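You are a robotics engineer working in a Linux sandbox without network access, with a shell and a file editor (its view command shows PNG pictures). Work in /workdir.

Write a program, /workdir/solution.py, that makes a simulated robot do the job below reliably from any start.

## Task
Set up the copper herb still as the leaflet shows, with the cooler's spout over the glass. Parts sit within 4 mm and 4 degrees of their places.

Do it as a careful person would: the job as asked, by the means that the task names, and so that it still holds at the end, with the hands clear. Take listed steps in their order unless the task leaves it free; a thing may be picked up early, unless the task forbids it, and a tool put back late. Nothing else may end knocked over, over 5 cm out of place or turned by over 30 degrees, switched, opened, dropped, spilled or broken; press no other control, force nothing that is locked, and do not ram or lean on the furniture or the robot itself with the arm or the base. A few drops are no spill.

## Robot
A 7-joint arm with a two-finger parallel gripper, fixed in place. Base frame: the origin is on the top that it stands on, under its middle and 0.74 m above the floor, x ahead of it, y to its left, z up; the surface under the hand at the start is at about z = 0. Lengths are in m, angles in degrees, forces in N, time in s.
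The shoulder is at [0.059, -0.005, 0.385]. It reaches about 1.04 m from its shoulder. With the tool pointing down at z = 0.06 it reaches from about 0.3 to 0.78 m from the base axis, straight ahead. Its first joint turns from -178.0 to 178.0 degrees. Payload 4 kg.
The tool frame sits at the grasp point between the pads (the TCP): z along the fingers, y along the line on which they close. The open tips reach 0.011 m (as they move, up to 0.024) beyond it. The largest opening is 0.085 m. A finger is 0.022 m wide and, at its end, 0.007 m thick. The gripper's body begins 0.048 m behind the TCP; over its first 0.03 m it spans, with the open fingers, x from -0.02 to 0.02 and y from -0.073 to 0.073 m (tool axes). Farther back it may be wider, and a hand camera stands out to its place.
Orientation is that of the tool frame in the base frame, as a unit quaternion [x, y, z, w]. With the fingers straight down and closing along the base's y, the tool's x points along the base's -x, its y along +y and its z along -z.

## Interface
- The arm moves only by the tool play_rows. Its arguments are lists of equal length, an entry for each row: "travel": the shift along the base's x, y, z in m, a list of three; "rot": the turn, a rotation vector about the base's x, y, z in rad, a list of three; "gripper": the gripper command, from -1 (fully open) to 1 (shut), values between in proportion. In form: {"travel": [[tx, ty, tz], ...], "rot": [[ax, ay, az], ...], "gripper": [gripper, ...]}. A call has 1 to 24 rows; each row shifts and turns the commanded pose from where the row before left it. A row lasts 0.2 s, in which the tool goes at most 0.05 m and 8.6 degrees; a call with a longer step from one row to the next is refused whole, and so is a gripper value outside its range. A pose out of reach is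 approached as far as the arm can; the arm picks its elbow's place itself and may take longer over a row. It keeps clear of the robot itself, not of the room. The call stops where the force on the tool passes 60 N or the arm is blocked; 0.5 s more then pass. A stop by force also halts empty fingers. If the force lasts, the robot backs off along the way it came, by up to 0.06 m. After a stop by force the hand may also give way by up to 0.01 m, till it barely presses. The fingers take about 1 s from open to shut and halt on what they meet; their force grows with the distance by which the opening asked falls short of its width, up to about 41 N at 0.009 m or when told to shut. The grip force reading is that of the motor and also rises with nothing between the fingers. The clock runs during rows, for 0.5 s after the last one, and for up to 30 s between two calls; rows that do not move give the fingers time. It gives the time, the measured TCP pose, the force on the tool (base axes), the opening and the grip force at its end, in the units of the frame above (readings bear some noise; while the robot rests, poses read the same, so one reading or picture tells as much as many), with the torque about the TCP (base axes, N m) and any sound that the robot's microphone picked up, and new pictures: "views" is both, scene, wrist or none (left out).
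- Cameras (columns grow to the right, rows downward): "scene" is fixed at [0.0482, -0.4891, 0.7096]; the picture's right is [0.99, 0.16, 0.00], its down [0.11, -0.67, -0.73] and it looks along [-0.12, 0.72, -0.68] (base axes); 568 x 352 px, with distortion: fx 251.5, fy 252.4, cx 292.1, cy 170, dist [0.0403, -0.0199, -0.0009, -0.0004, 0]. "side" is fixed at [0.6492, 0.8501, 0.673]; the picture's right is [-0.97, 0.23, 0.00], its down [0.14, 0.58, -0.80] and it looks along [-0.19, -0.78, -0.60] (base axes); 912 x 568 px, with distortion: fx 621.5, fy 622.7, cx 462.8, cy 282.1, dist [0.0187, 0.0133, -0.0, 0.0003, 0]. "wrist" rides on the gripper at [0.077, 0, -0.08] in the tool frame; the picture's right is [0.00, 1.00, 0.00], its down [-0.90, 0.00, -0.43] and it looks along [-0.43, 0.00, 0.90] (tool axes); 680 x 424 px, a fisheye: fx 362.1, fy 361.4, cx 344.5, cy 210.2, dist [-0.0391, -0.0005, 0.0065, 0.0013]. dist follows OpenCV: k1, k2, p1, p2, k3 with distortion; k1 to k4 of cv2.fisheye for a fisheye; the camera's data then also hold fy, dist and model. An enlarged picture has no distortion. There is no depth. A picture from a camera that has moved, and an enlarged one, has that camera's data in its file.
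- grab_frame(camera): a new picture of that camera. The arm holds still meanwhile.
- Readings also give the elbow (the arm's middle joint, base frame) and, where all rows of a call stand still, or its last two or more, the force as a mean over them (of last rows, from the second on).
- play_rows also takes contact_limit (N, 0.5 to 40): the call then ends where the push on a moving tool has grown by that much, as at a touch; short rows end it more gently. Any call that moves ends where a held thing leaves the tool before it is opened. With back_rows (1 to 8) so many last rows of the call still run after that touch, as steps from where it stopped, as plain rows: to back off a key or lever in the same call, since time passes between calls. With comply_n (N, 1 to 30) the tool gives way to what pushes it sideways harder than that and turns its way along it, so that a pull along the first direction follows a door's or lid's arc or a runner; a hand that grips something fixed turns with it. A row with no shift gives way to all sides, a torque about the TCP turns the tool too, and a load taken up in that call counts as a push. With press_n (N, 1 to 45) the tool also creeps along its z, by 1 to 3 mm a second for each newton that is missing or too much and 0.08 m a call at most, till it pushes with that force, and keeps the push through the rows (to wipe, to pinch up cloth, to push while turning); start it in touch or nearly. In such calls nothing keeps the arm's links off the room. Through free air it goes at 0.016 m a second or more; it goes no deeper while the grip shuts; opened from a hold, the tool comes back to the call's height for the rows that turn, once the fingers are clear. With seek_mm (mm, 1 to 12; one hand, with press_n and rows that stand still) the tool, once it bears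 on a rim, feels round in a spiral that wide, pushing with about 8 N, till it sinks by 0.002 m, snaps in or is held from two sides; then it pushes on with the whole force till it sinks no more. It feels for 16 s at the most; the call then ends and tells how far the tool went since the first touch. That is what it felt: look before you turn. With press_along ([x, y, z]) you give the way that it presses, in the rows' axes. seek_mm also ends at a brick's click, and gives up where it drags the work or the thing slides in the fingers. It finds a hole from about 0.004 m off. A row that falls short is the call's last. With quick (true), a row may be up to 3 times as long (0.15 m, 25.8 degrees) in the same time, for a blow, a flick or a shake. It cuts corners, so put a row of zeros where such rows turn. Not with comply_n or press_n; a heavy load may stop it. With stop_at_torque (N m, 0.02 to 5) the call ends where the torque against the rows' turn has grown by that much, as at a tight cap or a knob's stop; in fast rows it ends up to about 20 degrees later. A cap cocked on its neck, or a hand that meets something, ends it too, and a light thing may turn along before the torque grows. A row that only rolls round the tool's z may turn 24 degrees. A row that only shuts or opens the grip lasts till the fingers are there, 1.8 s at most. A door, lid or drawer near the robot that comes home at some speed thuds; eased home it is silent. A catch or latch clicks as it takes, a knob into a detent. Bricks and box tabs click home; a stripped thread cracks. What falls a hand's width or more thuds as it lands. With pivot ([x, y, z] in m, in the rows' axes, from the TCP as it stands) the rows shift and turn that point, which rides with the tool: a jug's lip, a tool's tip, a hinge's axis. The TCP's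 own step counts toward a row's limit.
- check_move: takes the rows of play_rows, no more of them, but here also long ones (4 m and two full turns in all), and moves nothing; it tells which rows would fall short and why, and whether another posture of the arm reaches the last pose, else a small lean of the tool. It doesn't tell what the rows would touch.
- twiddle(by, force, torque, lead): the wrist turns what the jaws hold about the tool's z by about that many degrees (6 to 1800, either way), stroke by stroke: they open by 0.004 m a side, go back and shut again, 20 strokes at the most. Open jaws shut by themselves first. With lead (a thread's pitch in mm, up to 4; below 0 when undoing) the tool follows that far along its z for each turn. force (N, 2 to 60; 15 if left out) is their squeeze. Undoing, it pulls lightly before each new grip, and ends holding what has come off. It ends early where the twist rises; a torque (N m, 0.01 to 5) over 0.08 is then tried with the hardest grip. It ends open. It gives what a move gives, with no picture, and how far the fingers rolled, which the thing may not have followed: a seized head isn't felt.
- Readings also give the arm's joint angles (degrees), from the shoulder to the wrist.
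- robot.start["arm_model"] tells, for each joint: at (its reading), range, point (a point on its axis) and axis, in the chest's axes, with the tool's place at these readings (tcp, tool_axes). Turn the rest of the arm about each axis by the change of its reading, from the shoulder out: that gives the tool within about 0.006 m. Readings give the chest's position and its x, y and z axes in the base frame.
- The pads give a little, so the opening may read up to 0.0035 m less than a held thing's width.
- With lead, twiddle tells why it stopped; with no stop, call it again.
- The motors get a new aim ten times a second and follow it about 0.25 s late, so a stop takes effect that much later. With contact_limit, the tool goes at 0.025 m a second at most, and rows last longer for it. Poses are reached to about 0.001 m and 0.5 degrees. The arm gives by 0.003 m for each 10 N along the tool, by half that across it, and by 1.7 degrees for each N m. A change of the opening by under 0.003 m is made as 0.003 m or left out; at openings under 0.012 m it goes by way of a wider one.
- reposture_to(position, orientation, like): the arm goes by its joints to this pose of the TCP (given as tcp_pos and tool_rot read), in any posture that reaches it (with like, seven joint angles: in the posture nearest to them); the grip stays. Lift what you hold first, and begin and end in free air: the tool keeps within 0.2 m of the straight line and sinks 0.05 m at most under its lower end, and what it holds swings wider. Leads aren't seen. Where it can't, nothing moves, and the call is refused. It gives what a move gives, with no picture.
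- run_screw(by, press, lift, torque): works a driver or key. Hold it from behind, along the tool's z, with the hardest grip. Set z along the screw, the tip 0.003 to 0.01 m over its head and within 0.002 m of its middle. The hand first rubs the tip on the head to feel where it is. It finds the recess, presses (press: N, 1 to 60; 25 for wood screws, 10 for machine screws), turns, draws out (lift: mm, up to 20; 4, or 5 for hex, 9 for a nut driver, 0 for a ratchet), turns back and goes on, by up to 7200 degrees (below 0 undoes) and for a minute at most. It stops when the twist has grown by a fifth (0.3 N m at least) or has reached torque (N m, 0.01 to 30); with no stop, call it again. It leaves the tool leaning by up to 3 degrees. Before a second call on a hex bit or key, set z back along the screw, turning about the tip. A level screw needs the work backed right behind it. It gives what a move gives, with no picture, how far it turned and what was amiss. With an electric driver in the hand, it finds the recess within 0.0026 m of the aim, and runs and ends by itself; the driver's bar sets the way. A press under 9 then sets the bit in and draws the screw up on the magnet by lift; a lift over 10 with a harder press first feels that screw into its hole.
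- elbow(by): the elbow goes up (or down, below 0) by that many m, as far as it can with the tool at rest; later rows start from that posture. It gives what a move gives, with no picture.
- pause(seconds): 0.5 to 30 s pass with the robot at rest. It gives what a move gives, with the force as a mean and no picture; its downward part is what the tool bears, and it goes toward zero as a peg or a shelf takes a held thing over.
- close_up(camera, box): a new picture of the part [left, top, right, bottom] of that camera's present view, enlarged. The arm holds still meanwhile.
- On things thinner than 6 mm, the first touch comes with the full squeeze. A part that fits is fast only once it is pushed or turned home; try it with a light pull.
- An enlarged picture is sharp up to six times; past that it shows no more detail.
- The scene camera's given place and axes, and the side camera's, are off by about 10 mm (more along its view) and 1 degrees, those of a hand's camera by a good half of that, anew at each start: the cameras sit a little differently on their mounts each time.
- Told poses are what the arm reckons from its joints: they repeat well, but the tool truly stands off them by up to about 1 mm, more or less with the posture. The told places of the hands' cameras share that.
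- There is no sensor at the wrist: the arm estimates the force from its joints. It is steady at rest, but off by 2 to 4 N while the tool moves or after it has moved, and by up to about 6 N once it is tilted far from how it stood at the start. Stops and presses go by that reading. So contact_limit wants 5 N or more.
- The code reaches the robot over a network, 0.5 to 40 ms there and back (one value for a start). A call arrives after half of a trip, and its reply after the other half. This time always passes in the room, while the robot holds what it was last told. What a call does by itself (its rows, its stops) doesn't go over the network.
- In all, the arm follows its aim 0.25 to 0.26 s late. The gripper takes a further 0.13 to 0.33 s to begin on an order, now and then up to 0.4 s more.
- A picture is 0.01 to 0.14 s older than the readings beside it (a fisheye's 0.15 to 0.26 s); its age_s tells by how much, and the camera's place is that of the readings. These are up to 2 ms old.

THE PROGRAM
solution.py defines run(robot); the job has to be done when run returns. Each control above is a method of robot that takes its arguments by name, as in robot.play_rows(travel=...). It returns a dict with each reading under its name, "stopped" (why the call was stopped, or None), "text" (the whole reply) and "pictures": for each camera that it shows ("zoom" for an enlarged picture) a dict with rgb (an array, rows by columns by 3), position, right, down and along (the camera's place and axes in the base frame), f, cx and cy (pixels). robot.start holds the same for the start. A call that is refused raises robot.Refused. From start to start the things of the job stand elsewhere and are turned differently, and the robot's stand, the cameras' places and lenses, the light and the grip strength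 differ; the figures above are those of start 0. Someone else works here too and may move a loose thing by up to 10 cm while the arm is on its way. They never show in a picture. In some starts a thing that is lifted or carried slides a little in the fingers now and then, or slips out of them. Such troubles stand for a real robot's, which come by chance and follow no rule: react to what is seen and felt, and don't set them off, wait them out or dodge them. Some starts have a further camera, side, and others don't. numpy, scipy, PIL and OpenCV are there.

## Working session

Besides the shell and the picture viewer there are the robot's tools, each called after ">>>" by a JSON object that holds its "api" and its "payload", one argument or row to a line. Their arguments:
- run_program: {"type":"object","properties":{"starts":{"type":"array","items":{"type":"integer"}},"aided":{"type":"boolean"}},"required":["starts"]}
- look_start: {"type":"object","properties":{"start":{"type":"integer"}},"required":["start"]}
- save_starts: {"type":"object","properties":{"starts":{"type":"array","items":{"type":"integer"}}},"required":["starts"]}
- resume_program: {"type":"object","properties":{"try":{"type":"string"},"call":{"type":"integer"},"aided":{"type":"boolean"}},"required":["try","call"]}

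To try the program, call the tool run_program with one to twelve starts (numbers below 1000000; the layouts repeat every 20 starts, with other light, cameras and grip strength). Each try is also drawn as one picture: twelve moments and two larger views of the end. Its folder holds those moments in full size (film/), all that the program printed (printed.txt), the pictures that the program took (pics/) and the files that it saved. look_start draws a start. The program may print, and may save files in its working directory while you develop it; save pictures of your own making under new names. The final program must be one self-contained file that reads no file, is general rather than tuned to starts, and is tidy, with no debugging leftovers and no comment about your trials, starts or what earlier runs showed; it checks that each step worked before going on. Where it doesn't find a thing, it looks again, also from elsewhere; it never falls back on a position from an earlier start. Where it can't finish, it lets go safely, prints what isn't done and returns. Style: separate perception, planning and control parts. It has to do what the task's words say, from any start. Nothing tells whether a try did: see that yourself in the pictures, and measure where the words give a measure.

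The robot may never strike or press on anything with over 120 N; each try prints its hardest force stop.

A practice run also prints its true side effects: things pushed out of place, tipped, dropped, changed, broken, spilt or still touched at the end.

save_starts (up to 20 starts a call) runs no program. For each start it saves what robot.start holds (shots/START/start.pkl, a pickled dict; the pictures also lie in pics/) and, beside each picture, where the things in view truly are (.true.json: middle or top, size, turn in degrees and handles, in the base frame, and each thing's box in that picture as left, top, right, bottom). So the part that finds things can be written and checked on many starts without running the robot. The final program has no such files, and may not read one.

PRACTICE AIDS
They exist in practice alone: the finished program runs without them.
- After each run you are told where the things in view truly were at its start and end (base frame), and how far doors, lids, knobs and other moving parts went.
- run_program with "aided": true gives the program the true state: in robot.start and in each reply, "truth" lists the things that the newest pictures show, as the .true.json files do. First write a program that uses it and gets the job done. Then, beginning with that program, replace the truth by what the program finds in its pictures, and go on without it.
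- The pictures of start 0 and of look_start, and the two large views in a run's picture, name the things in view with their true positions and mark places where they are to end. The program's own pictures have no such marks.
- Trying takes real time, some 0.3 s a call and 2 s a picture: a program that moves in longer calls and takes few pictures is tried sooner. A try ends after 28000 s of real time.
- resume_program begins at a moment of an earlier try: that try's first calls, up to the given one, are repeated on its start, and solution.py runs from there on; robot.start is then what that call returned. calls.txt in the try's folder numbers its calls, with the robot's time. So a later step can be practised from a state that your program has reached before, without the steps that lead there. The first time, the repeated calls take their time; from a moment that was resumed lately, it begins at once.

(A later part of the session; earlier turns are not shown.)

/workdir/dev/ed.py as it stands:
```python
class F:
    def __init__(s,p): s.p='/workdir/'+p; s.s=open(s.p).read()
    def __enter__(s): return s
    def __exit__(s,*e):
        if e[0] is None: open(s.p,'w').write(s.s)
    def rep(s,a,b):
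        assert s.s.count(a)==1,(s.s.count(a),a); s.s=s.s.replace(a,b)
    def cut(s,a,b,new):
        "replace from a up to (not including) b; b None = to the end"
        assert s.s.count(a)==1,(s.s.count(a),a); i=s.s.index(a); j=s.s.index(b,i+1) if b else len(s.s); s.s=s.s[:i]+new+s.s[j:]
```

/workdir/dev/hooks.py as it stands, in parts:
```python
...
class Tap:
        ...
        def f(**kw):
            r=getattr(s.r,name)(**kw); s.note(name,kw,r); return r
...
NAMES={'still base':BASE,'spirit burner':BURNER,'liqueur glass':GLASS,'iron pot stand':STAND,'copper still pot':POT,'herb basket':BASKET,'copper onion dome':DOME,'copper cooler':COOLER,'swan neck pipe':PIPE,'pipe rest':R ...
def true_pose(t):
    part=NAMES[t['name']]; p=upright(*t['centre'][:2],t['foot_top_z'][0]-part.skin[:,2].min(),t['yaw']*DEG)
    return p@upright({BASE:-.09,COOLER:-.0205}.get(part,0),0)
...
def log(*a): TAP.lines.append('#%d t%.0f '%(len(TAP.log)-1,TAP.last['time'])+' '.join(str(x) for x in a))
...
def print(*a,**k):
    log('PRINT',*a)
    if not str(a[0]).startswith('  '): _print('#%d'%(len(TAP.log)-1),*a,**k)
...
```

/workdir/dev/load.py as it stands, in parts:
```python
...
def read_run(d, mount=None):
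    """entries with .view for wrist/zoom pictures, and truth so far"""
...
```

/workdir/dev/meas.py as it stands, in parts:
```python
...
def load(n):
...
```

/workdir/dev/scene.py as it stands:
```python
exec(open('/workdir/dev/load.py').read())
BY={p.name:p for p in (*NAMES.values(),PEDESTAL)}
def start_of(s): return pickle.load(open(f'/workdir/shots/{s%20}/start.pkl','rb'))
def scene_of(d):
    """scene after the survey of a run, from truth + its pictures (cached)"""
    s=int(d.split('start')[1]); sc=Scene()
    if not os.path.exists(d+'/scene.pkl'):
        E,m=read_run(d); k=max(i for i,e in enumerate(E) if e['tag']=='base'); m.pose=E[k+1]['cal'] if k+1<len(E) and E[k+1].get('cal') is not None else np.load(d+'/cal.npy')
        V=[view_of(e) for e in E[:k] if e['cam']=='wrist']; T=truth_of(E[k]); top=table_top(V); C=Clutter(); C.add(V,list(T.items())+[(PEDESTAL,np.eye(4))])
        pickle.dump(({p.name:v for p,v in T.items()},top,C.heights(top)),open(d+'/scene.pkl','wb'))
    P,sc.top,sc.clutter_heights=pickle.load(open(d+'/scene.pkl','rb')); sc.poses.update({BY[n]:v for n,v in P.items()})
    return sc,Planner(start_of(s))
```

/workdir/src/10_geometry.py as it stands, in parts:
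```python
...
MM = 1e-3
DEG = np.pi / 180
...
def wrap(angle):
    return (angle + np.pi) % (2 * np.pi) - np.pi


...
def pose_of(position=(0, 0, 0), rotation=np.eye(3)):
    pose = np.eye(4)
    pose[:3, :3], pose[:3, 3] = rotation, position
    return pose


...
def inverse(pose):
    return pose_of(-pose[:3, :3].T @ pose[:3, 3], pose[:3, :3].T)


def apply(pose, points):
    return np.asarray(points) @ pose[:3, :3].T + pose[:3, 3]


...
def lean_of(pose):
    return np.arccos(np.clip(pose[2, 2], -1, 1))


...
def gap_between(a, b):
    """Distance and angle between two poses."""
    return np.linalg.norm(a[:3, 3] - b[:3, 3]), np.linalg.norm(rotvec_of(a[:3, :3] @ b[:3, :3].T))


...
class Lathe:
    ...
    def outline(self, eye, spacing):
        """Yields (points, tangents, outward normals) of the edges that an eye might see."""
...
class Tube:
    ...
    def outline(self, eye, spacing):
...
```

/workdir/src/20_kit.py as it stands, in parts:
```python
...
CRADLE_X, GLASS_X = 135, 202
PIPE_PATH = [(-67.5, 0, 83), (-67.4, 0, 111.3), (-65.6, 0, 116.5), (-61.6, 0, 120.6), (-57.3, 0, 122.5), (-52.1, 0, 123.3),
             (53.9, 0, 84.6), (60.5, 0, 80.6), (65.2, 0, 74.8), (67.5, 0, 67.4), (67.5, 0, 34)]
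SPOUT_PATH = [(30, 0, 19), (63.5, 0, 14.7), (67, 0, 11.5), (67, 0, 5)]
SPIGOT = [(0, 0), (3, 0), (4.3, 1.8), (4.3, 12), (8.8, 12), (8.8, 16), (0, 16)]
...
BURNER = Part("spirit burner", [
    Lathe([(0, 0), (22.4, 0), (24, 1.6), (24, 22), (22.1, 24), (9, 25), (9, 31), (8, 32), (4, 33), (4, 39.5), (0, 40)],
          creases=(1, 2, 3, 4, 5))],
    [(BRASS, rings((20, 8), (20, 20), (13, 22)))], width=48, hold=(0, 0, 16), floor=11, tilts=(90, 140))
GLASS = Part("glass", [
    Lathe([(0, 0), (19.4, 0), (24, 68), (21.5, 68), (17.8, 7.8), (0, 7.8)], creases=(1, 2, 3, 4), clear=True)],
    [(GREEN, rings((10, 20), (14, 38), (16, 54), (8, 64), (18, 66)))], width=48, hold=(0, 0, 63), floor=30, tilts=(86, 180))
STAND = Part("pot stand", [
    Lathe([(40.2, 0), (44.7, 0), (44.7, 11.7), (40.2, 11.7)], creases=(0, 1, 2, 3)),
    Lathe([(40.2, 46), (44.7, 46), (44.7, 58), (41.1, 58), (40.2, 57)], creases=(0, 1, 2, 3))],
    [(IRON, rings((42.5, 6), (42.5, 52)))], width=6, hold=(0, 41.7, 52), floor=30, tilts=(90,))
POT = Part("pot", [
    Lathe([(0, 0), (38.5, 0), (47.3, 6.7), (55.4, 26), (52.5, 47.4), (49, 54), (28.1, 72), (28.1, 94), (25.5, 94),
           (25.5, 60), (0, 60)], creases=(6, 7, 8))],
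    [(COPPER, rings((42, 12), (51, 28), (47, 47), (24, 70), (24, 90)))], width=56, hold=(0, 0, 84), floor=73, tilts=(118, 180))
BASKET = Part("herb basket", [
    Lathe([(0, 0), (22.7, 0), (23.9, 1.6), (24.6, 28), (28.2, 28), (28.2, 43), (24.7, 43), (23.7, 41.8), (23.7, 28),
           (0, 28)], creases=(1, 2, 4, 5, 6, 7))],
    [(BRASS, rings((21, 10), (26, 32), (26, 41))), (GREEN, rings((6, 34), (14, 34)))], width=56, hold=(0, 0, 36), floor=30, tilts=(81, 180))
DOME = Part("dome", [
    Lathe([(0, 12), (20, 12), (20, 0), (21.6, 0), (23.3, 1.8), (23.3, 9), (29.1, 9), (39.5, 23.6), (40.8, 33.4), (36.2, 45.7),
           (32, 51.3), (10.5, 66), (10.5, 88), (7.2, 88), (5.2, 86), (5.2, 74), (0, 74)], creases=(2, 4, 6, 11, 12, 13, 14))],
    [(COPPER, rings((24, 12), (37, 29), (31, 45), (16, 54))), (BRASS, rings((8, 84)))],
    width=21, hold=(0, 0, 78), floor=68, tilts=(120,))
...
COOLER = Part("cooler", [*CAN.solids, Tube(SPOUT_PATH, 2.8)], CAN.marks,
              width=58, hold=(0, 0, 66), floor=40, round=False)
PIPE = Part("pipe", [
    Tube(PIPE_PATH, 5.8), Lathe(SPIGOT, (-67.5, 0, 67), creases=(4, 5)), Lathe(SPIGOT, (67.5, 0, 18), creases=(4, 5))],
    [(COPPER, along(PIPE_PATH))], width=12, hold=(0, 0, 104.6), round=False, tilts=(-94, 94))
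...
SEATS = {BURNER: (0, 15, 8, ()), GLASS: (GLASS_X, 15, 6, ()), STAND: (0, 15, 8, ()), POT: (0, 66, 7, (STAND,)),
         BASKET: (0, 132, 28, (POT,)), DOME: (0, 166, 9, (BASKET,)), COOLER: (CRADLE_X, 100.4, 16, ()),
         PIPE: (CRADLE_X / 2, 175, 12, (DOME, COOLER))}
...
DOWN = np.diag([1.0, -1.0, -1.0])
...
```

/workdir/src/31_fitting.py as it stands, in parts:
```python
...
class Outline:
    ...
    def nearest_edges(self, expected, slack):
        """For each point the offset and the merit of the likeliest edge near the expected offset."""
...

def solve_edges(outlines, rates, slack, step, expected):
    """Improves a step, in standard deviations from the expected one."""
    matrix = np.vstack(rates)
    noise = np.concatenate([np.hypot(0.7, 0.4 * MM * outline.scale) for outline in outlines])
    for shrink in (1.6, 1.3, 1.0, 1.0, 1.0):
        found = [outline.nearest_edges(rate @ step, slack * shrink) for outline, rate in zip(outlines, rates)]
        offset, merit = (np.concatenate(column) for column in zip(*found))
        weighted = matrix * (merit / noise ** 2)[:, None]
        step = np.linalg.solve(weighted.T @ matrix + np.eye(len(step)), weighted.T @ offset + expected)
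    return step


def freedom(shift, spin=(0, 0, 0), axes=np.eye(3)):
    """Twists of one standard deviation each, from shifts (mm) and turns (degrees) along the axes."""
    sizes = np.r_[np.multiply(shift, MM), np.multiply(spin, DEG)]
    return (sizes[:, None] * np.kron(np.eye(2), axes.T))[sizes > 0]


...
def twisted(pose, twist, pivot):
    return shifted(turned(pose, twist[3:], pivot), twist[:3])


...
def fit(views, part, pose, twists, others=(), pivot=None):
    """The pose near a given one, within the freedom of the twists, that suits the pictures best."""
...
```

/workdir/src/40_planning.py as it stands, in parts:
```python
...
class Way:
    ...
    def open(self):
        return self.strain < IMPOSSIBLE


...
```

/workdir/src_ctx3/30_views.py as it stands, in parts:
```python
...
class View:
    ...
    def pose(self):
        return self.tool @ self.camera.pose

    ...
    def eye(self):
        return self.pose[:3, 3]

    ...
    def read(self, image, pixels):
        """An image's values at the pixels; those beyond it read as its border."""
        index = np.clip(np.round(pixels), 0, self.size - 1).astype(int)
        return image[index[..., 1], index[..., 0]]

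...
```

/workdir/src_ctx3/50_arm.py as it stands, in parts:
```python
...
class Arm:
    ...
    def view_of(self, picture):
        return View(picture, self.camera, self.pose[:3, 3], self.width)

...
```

```bash
cd /workdir && PYTHONPATH=dev python - <<'EOF'
from ed import F
with F('src/20_kit.py') as f:
    f.rep("[(0, 0), (22.4, 0), (24, 1.6), (24, 22), (22.1, 24), (9, 25), (9, 31), (8, 32), (4, 33), (4, 39.5), (0, 40)]","[(0, 0), (22, 0), (24, 2), (24, 22), (22.1, 24), (9, 25), (9, 31), (8.2, 32), (4, 32.6), (4, 39.7), (0, 40)]")
    f.rep("(19.4, 0), (24, 68), (21.5, 68), (17.8, 7.8), (0, 7.8)","(19.5, 0), (24, 68), (21.5, 68), (17.8, 8), (0, 8)")
    f.rep("[(40.2, 0), (44.7, 0), (44.7, 11.7), (40.2, 11.7)]","[(40.2, 0), (44.5, 0), (44.5, 12), (40.2, 12)]")
    f.rep("[(40.2, 46), (44.7, 46), (44.7, 58), (41.1, 58), (40.2, 57)]","[(40, 46), (44.6, 46), (44.6, 58), (41, 58), (40, 57)]")
    f.rep("(47.3, 6.7), (55.4, 26), (52.5, 47.4), (49, 54), (28.1, 72)","(47.3, 7.3), (55.3, 26.2), (52.6, 47.2), (49.8, 53.1), (28.1, 72)")
    f.rep("(22.7, 0), (23.9, 1.6), (24.6, 28), (28.2, 28), (28.2, 43), (24.7, 43), (23.7, 41.8), (23.7, 28)","(21.9, 0), (23.8, 1.9), (23.9, 27.8), (28, 27.8), (28, 43), (24.6, 43), (23.6, 41.8), (23.6, 28)")
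    f.rep("(0, 12), (20, 12), (20, 0), (21.6, 0), (23.3, 1.8), (23.3, 9), (29.1, 9), (39.5, 23.6), (40.8, 33.4), (36.2, 45.7)","(0, 12), (19.5, 12), (19.5, 0), (21.1, 0), (23, 2), (23, 9), (29.1, 9), (39.7, 23.8), (40.8, 33.6), (36.2, 45.6)")
    f.rep("(-67.4, 0, 111.3), (-65.6, 0, 116.5), (-61.6, 0, 120.6), (-57.3, 0, 122.5), (-52.1, 0, 123.3)","(-67.5, 0, 110.8), (-65.4, 0, 116), (-61.6, 0, 120.1), (-57.3, 0, 122.1), (-51.3, 0, 123)")
    f.rep("(53.9, 0, 84.6), (60.5, 0, 80.6), (65.2, 0, 74.8), (67.5, 0, 67.4)","(53.9, 0, 84.5), (60.4, 0, 80.5), (65.1, 0, 74.5), (67.5, 0, 67.1)")
    f.rep("[(30, 0, 19), (63.5, 0, 14.7), (67, 0, 11.5), (67, 0, 5)]","[(30, 0, 18.8), (63.7, 0, 14.5), (67, 0, 11.7), (67.2, 0, 4.7)]")
EOF
cat > dev/t_hand.py <<'EOF'
exec(open('/workdir/dev/scene.py').read())
rng=np.random.default_rng(1); R={}
for r in ['013_start0','013_start7','013_start12','013_start13','014_start2','014_start4','014_start5','014_start19']:
    E,m=read_run('runs/'+r); m.pose=E[-1]['cal']
    for part in SEATS:
        Z={t:[e for e in E if e['cam']=='zoom' and e['tag']==t+' '+part.name] for t in('shut','above','touch')}
        if not all(Z.values()): continue
        e=Z['shut'][-1]; v=view_of(e); t=[t for n,t in e['T'].items() if NAMES.get(n) is part][0]
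        known=fit([v],part,true_pose(t),freedom((1,1,.3),(0,0,1))).pose; held=inverse(v.tool)@known; s=r[4:]+' '+part.name[-6:].ljust(6)+' pitch %3.0f'%(lean_of(v.tool@pose_of((0,0,0),DOWN))/DEG)
        for tag in Z:
            v=view_of(Z[tag][-1]); pose=v.tool@held; tw=freedom((4,.4,4),(1.5,4,3),v.tool[:3,:3]); piv=apply(pose,part.hold)
            if not part.round: tw=np.vstack([tw,freedom((0,0,0),(0,0,5),pose[:3,:3])]) if part is COOLER else tw
            start=twisted(pose,np.clip(rng.normal(0,1,len(tw)),-2,2)@tw,piv)
            a=fit([v],part,start,tw,pivot=piv); a=fit([v],part,a.pose,tw*.3,pivot=piv)
            foot=[0,0,0] if part is not PIPE else [.0675,0,.018]; d=(apply(a.pose,foot)-apply(pose,foot))/MM; rel=inverse(pose)@a.pose
            ang=lean_of(rel)/DEG if part.round else gap_between(a.pose,pose)[1]/DEG
            s+=' | %s xy %.1f z %4.1f a %.1f e%.2f'%(tag[0],np.hypot(*d[:2]),d[2],ang,a.edges); R.setdefault(part.name,[]).append((np.hypot(*d[:2]),abs(d[2]),ang,a.edges))
        if max(x[0] for x in R[part.name][-3:])>1.5 or max(x[1] for x in R[part.name][-3:])>2: print(s)
for k,v in R.items(): print(k,'median',np.median(v,0),'90%',np.percentile(v,90,axis=0),'min e %.2f'%min(x[3] for x in v))
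EOF
python dev/t_hand.py
```

```text
start0 pipe   pitch  23 | s xy 0.8 z  3.2 a 1.0 e0.47 | a xy 4.0 z  7.5 a 3.0 e0.47 | t xy 3.8 z  7.3 a 3.0 e0.46
start7 pipe   pitch  32 | s xy 1.4 z  1.7 a 2.0 e0.57 | a xy 1.6 z  2.2 a 2.5 e0.57 | t xy 1.5 z  3.9 a 2.9 e0.55
start12 dome   pitch  34 | s xy 2.9 z  1.1 a 6.4 e0.27 | a xy 0.4 z  0.9 a 0.4 e0.55 | t xy 1.2 z  0.9 a 1.0 e0.55
start12 cooler pitch  24 | s xy 0.1 z  0.3 a 0.2 e0.50 | a xy 7.7 z -1.3 a 10.7 e0.23 | t xy 6.9 z -1.3 a 6.5 e0.24
start12 pipe   pitch  23 | s xy 0.3 z  0.4 a 0.7 e0.60 | a xy 0.5 z  1.9 a 0.7 e0.71 | t xy 0.1 z  2.3 a 1.3 e0.60
start13 burner pitch  44 | s xy 0.2 z  0.0 a 0.0 e0.51 | a xy 0.2 z  0.1 a 0.1 e0.55 | t xy 8.2 z -1.1 a 1.3 e0.31
start13 basket pitch  44 | s xy 0.1 z  0.0 a 0.1 e0.58 | a xy 0.3 z -0.0 a 0.2 e0.51 | t xy 2.3 z -0.3 a 0.6 e0.33
start13 pipe   pitch  25 | s xy 0.6 z  1.6 a 0.9 e0.55 | a xy 0.5 z  2.5 a 1.2 e0.63 | t xy 0.6 z  2.7 a 1.3 e0.59
start2 burner pitch  34 | s xy 0.2 z  0.1 a 0.0 e0.51 | a xy 0.0 z  0.1 a 0.1 e0.54 | t xy 12.5 z -3.4 a 3.7 e0.23
start2 basket pitch  54 | s xy 1.3 z  1.8 a 4.8 e0.43 | a xy 0.0 z -0.1 a 0.2 e0.59 | t xy 2.9 z  0.6 a 1.5 e0.35
start2 pipe   pitch  24 | s xy 0.3 z -2.7 a 1.0 e0.38 | a xy 1.4 z  3.2 a 0.6 e0.58 | t xy 1.7 z  3.7 a 2.0 e0.57
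start4 pipe   pitch  31 | s xy 1.8 z  1.1 a 2.3 e0.57 | a xy 0.4 z  1.5 a 1.2 e0.52 | t xy 1.6 z  1.4 a 2.5 e0.47
start5 dome   pitch  44 | s xy 0.2 z -0.0 a 0.2 e0.58 | a xy 2.2 z  0.5 a 5.4 e0.27 | t xy 0.1 z  0.6 a 0.1 e0.57
start5 pipe   pitch  26 | s xy 0.6 z  3.2 a 2.0 e0.57 | a xy 0.2 z  2.7 a 0.8 e0.61 | t xy 1.0 z  3.6 a 2.4 e0.57
start19 burner pitch  34 | s xy 0.0 z  0.3 a 0.2 e0.39 | a xy 0.0 z  0.4 a 0.1 e0.35 | t xy 0.4 z -7.0 a 3.1 e0.18
start19 glass  pitch  12 | s xy 0.2 z  0.1 a 0.1 e0.31 | a xy 6.2 z -9.1 a 2.5 e0.12 | t xy 2.2 z -11.1 a 1.7 e0.08
start19 cooler pitch  24 | s xy 0.2 z  0.1 a 0.5 e0.44 | a xy 1.1 z -2.7 a 4.1 e0.47 | t xy 2.0 z -2.6 a 13.1 e0.38
start19 pipe   pitch  24 | s xy 1.8 z  2.7 a 0.8 e0.47 | a xy 1.2 z -0.1 a 0.7 e0.40 | t xy 9.5 z  1.0 a 8.5 e0.24
spirit burner median [0.24 0.2  0.16 0.51] 90% [0.45 0.86 1.21 0.58] min e 0.18
glass median [0.26 0.33 0.31 0.36] 90% [0.9  1.12 1.07 0.42] min e 0.08
pot stand median [0.43 0.1  0.49 0.45] 90% [0.88 0.74 1.44 0.49] min e 0.30
pot median [0.23 0.13 0.18 0.6 ] 90% [0.43 0.25 0.43 0.64] min e 0.48
herb basket median [0.17 0.09 0.2  0.43] 90% [1.33 0.46 0.76 0.54] min e 0.33
dome median [0.39 0.54 0.39 0.53] 90% [1.06 1.09 0.99 0.56] min e 0.27
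cooler median [0.2  0.23 2.28 0.49] 90% [ 1.74  1.31 11.08  0.53] min e 0.23
pipe median [1.1  2.6  1.31 0.57] 90% [3.21 3.85 2.94 0.61] min e 0.24
```

```bash
cd /workdir && cat > dev/t_slide.py <<'EOF'
exec(open('/workdir/dev/scene.py').read())
n=0
for r in sorted(glob.glob('runs/*/log.pkl')):
    if sys.argv[1:] and not any(a in r for a in sys.argv[1:]): continue
    L=pickle.load(open(r,'rb')); last={}
    for e in L:
        if 'tcp' not in e or 'gripper_force' not in e: continue
        tool=pose_of(e['tcp'],Rotation.from_quat(e['rot']).as_matrix())
        for t in e.get('truth') or []:
            part=NAMES.get(t['name'])
            if part not in SEATS: continue
            c=apply(inverse(tool),t['centre']); hold=e['gripper_force']>15 and abs(e['w']-part.width)<.004 and np.linalg.norm(c)<.08
            yaw=wrap(t['yaw']*DEG-np.arctan2(tool[1,1],tool[0,1]))/DEG
            if hold and part in last and last[part]:
                c0,y0,t0=last[part]; dy=wrap((yaw-y0)*DEG)/DEG
                if np.linalg.norm(c-c0)>.0025 or abs(dy)>3.5 or (abs(t['tilt']-t0)>2.5 and '017' not in r):
                    if '017' in r and np.linalg.norm(c-c0)<.0025: pass
                    else: print(r[5:-8],e['call'],e.get('tag'),part.name,'tool',(c-c0)/MM,'world',tool[:3,:3]@(c-c0)/MM,'yaw %.0f tilt %d->%d'%(dy,t0,t['tilt']),'pitch %.0f'%(lean_of(tool@pose_of((0,0,0),DOWN))/DEG),'z %.2f'%e['tcp'][2],bool(e['stopped']))
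            if hold and not last.get(part): n+=1
            last[part]=(c,yaw,t['tilt']) if hold else None
print(n,'holds')
EOF
python dev/t_slide.py | sed 's/  */ /g' | head -50
```

```text
008_start13 116 shut herb basket herb basket tool [ 0.63 -0.27 0.73] world [ 0.33 0.42 -0.84] yaw -1 tilt 0->4 pitch 12 z 0.09 False
008_start13 118 lift herb basket herb basket tool [ 0.27 0.34 -0.25] world [-0.32 -0.34 0.21] yaw 0 tilt 4->0 pitch 9 z 0.23 False
009_start2 115 shut herb basket herb basket tool [ 0.67 -0.08 0.6 ] world [ 0.51 0.19 -0.73] yaw 0 tilt 0->3 pitch 12 z 0.09 False
009_start3 44 lift spirit burner spirit burner tool [-1.09 -0.49 0.37] world [-0.79 -0.56 -0.78] yaw 4 tilt 0->0 pitch 24 z 0.09 False
009_start3 62 lift glass glass tool [-0.13 0.16 -0.07] world [-0. -0.2 0.1] yaw 5 tilt 0->1 pitch 12 z 0.13 False
009_start6 61 lift glass glass tool [ 0.81 -0.45 0.24] world [-0.79 0.36 -0.4 ] yaw -4 tilt 0->1 pitch 12 z 0.12 False
009_start6 78 lift pot stand pot stand tool [-1.43 -0.87 1.07] world [-1.71 -0.65 -0.77] yaw 1 tilt 0->4 pitch 12 z 0.12 False
009_start6 110 shut herb basket herb basket tool [0.97 0.38 3.37] world [ 0.2 0.4 -3.5] yaw -2 tilt 0->1 pitch 12 z 0.09 False
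013_start13 199 shut cooler cooler tool [ 1.72 2.06 -0.89] world [ 0.72 -2.58 0.89] yaw -0 tilt 0->0 pitch 0 z 0.21 False
014_start19 71 shut glass glass tool [ 2.42 -0.47 11.03] world [ 0.23 0.41 -11.3 ] yaw -1 tilt 0->0 pitch 12 z 0.10 False
014_start19 184 shut cooler cooler tool [-0.2 1.98 3.58] world [ 0.24 -2.55 -3.19] yaw 9 tilt 0->1 pitch 24 z 0.20 False
017_start30 248 shut pot pot tool [ 4.96 0.11 -0.02] world [ 0.67 -1.98 -4.51] yaw -5 tilt 0->55 pitch 65 z 0.11 False
017_start34 245 shut pot pot tool [-7.4 -0.36 4.21] world [-5.44 -2.99 -5.84] yaw -19 tilt 18->50 pitch 36 z 0.31 False
017_start34 246 shut pot pot tool [-13.76 0.06 1.57] world [ -6.04 -10.38 -6.91] yaw 5 tilt 50->38 pitch 40 z 0.12 False
209 holds
```

```bash
cd /workdir && PYTHONPATH=dev python - <<'EOF'
from ed import F
with F('src/31_fitting.py') as f:
    f.cut("def solve_edges(","def freedom(",'''def solve_edges(outlines, rates, slack, step, expected):
    """Improves a step, in standard deviations from the expected one; all edges may lie a little in or out."""
    scale = np.concatenate([outline.scale for outline in outlines])
    matrix, noise = np.column_stack([np.vstack(rates), SWELL * scale]), np.hypot(0.7, 0.4 * MM * scale)
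    trust = min(1, TRUST * len(outlines) / len(scale)) / noise ** 2
    for shrink in (1.6, 1.3, 1.0, 1.0, 1.0):
        found = [outline.nearest_edges(rate @ step, slack * shrink) for outline, rate in zip(outlines, rates)]
        offset, merit = (np.concatenate(column) for column in zip(*found))
        weighted = matrix * (merit * trust)[:, None]
        step = np.linalg.solve(weighted.T @ matrix + np.eye(len(step) + 1), weighted.T @ offset + np.r_[expected, 0])[:-1]
    return step


SWELL, TRUST = 0.15 * MM, 60


''')
EOF
cat > dev/t_hand.py <<'EOF'
exec(open('/workdir/dev/scene.py').read())
D=[]
for r in ['013_start0','013_start7','013_start12','013_start13','014_start2','014_start4','014_start5']:
    E,m=read_run('runs/'+r); m.pose=E[-1]['cal']
    for part in SEATS:
        Z={t:[e for e in E if e['cam']=='zoom' and e['tag']==t+' '+part.name] for t in('shut','above','touch')}
        if not all(Z.values()) or (part is COOLER and r=='013_start13'): continue
        e=Z['shut'][-1]; v=view_of(e); t=[t for n,t in e['T'].items() if NAMES.get(n) is part][0]
        known=fit([v],part,true_pose(t),freedom((1,1,.3),(0,0,1))).pose; held=inverse(v.tool)@known
        for tag in ('above','touch'): D.append((r,part,view_of(Z[tag][-1]),held,[(BY[n].solids,p) for n,p in Z[tag][-1]['poses'].items() if BY[n] is not part]))
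def test(parts):
  rng=np.random.default_rng(1); R={}
  for r,part,v,held,others in D:
    if part not in parts: continue
    pose=v.tool@held; tw=np.vstack([freedom((1.5,.3,0),(0,2,0),v.tool[:3,:3]),freedom((0,0,4),(1,1,4))]); piv=apply(pose,part.hold)
    start=twisted(pose,np.clip(rng.normal(0,.5,len(tw)),-2,2)@tw,piv)
    a=fit([v],part,start,tw,others,pivot=piv)
    foot=[0,0,0] if part is not PIPE else [.0675,0,.018]; d=(apply(a.pose,foot)-apply(pose,foot))/MM; rel=inverse(pose)@a.pose
    ang=lean_of(rel)/DEG if part.round else gap_between(a.pose,pose)[1]/DEG
    R.setdefault(part.name,[]).append((np.hypot(*d[:2]),abs(d[2]),ang,a.edges))
  for k,v in R.items(): print('  ',k,'median',np.median(v,0),'max',np.max(v,0)[:3],'min e %.2f'%min(x[3] for x in v))
for SWELL,TRUST in ((0,1e4),(.15e-3,1e4),(.15e-3,60),(.3e-3,25)):
    print(SWELL,TRUST); test([PIPE,DOME,GLASS])
SWELL,TRUST=.15e-3,60; test([BURNER,STAND,POT,BASKET,COOLER])
EOF
python dev/t_hand.py
```

```text
0 10000.0
   glass median [0.67 0.87 0.29 0.34] max [1.39 1.41 0.9 ] min e 0.29
   dome median [0.5  0.94 0.38 0.55] max [1.21 2.12 0.98] min e 0.46
   pipe median [1.27 1.24 1.63 0.56] max [3.5  5.34 2.68] min e 0.37
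0.00015 10000.0
   glass median [0.61 0.78 0.28 0.34] max [1.33 1.41 0.9 ] min e 0.28
   dome median [0.49 0.75 0.31 0.55] max [1.23 1.94 0.97] min e 0.46
   pipe median [1.48 0.65 1.5  0.55] max [2.71 1.47 2.52] min e 0.38
0.00015 60
   glass median [0.6  0.75 0.27 0.34] max [1.31 1.39 0.8 ] min e 0.28
   dome median [0.48 0.79 0.29 0.55] max [1.23 1.95 0.98] min e 0.46
   pipe median [1.32 0.5  1.2  0.55] max [2.29 1.64 2.39] min e 0.42
0.0003 25
   glass median [0.55 0.69 0.27 0.33] max [1.21 1.35 0.65] min e 0.29
   dome median [0.43 0.8  0.3  0.55] max [1.24 1.89 0.99] min e 0.44
   pipe median [1.33 0.4  1.15 0.55] max [2.62 1.43 2.01] min e 0.39
   spirit burner median [0.4  0.45 0.14 0.55] max [1.07 0.95 0.86] min e 0.50
   pot stand median [0.28 0.5  0.67 0.47] max [1.14 1.59 1.71] min e 0.40
   pot median [0.3  0.41 0.19 0.6 ] max [0.55 0.63 0.51] min e 0.48
   herb basket median [0.23 0.18 0.21 0.49] max [0.45 0.95 0.47] min e 0.35
   cooler median [0.23 0.52 0.43 0.46] max [0.81 0.6  1.29] min e 0.42
```

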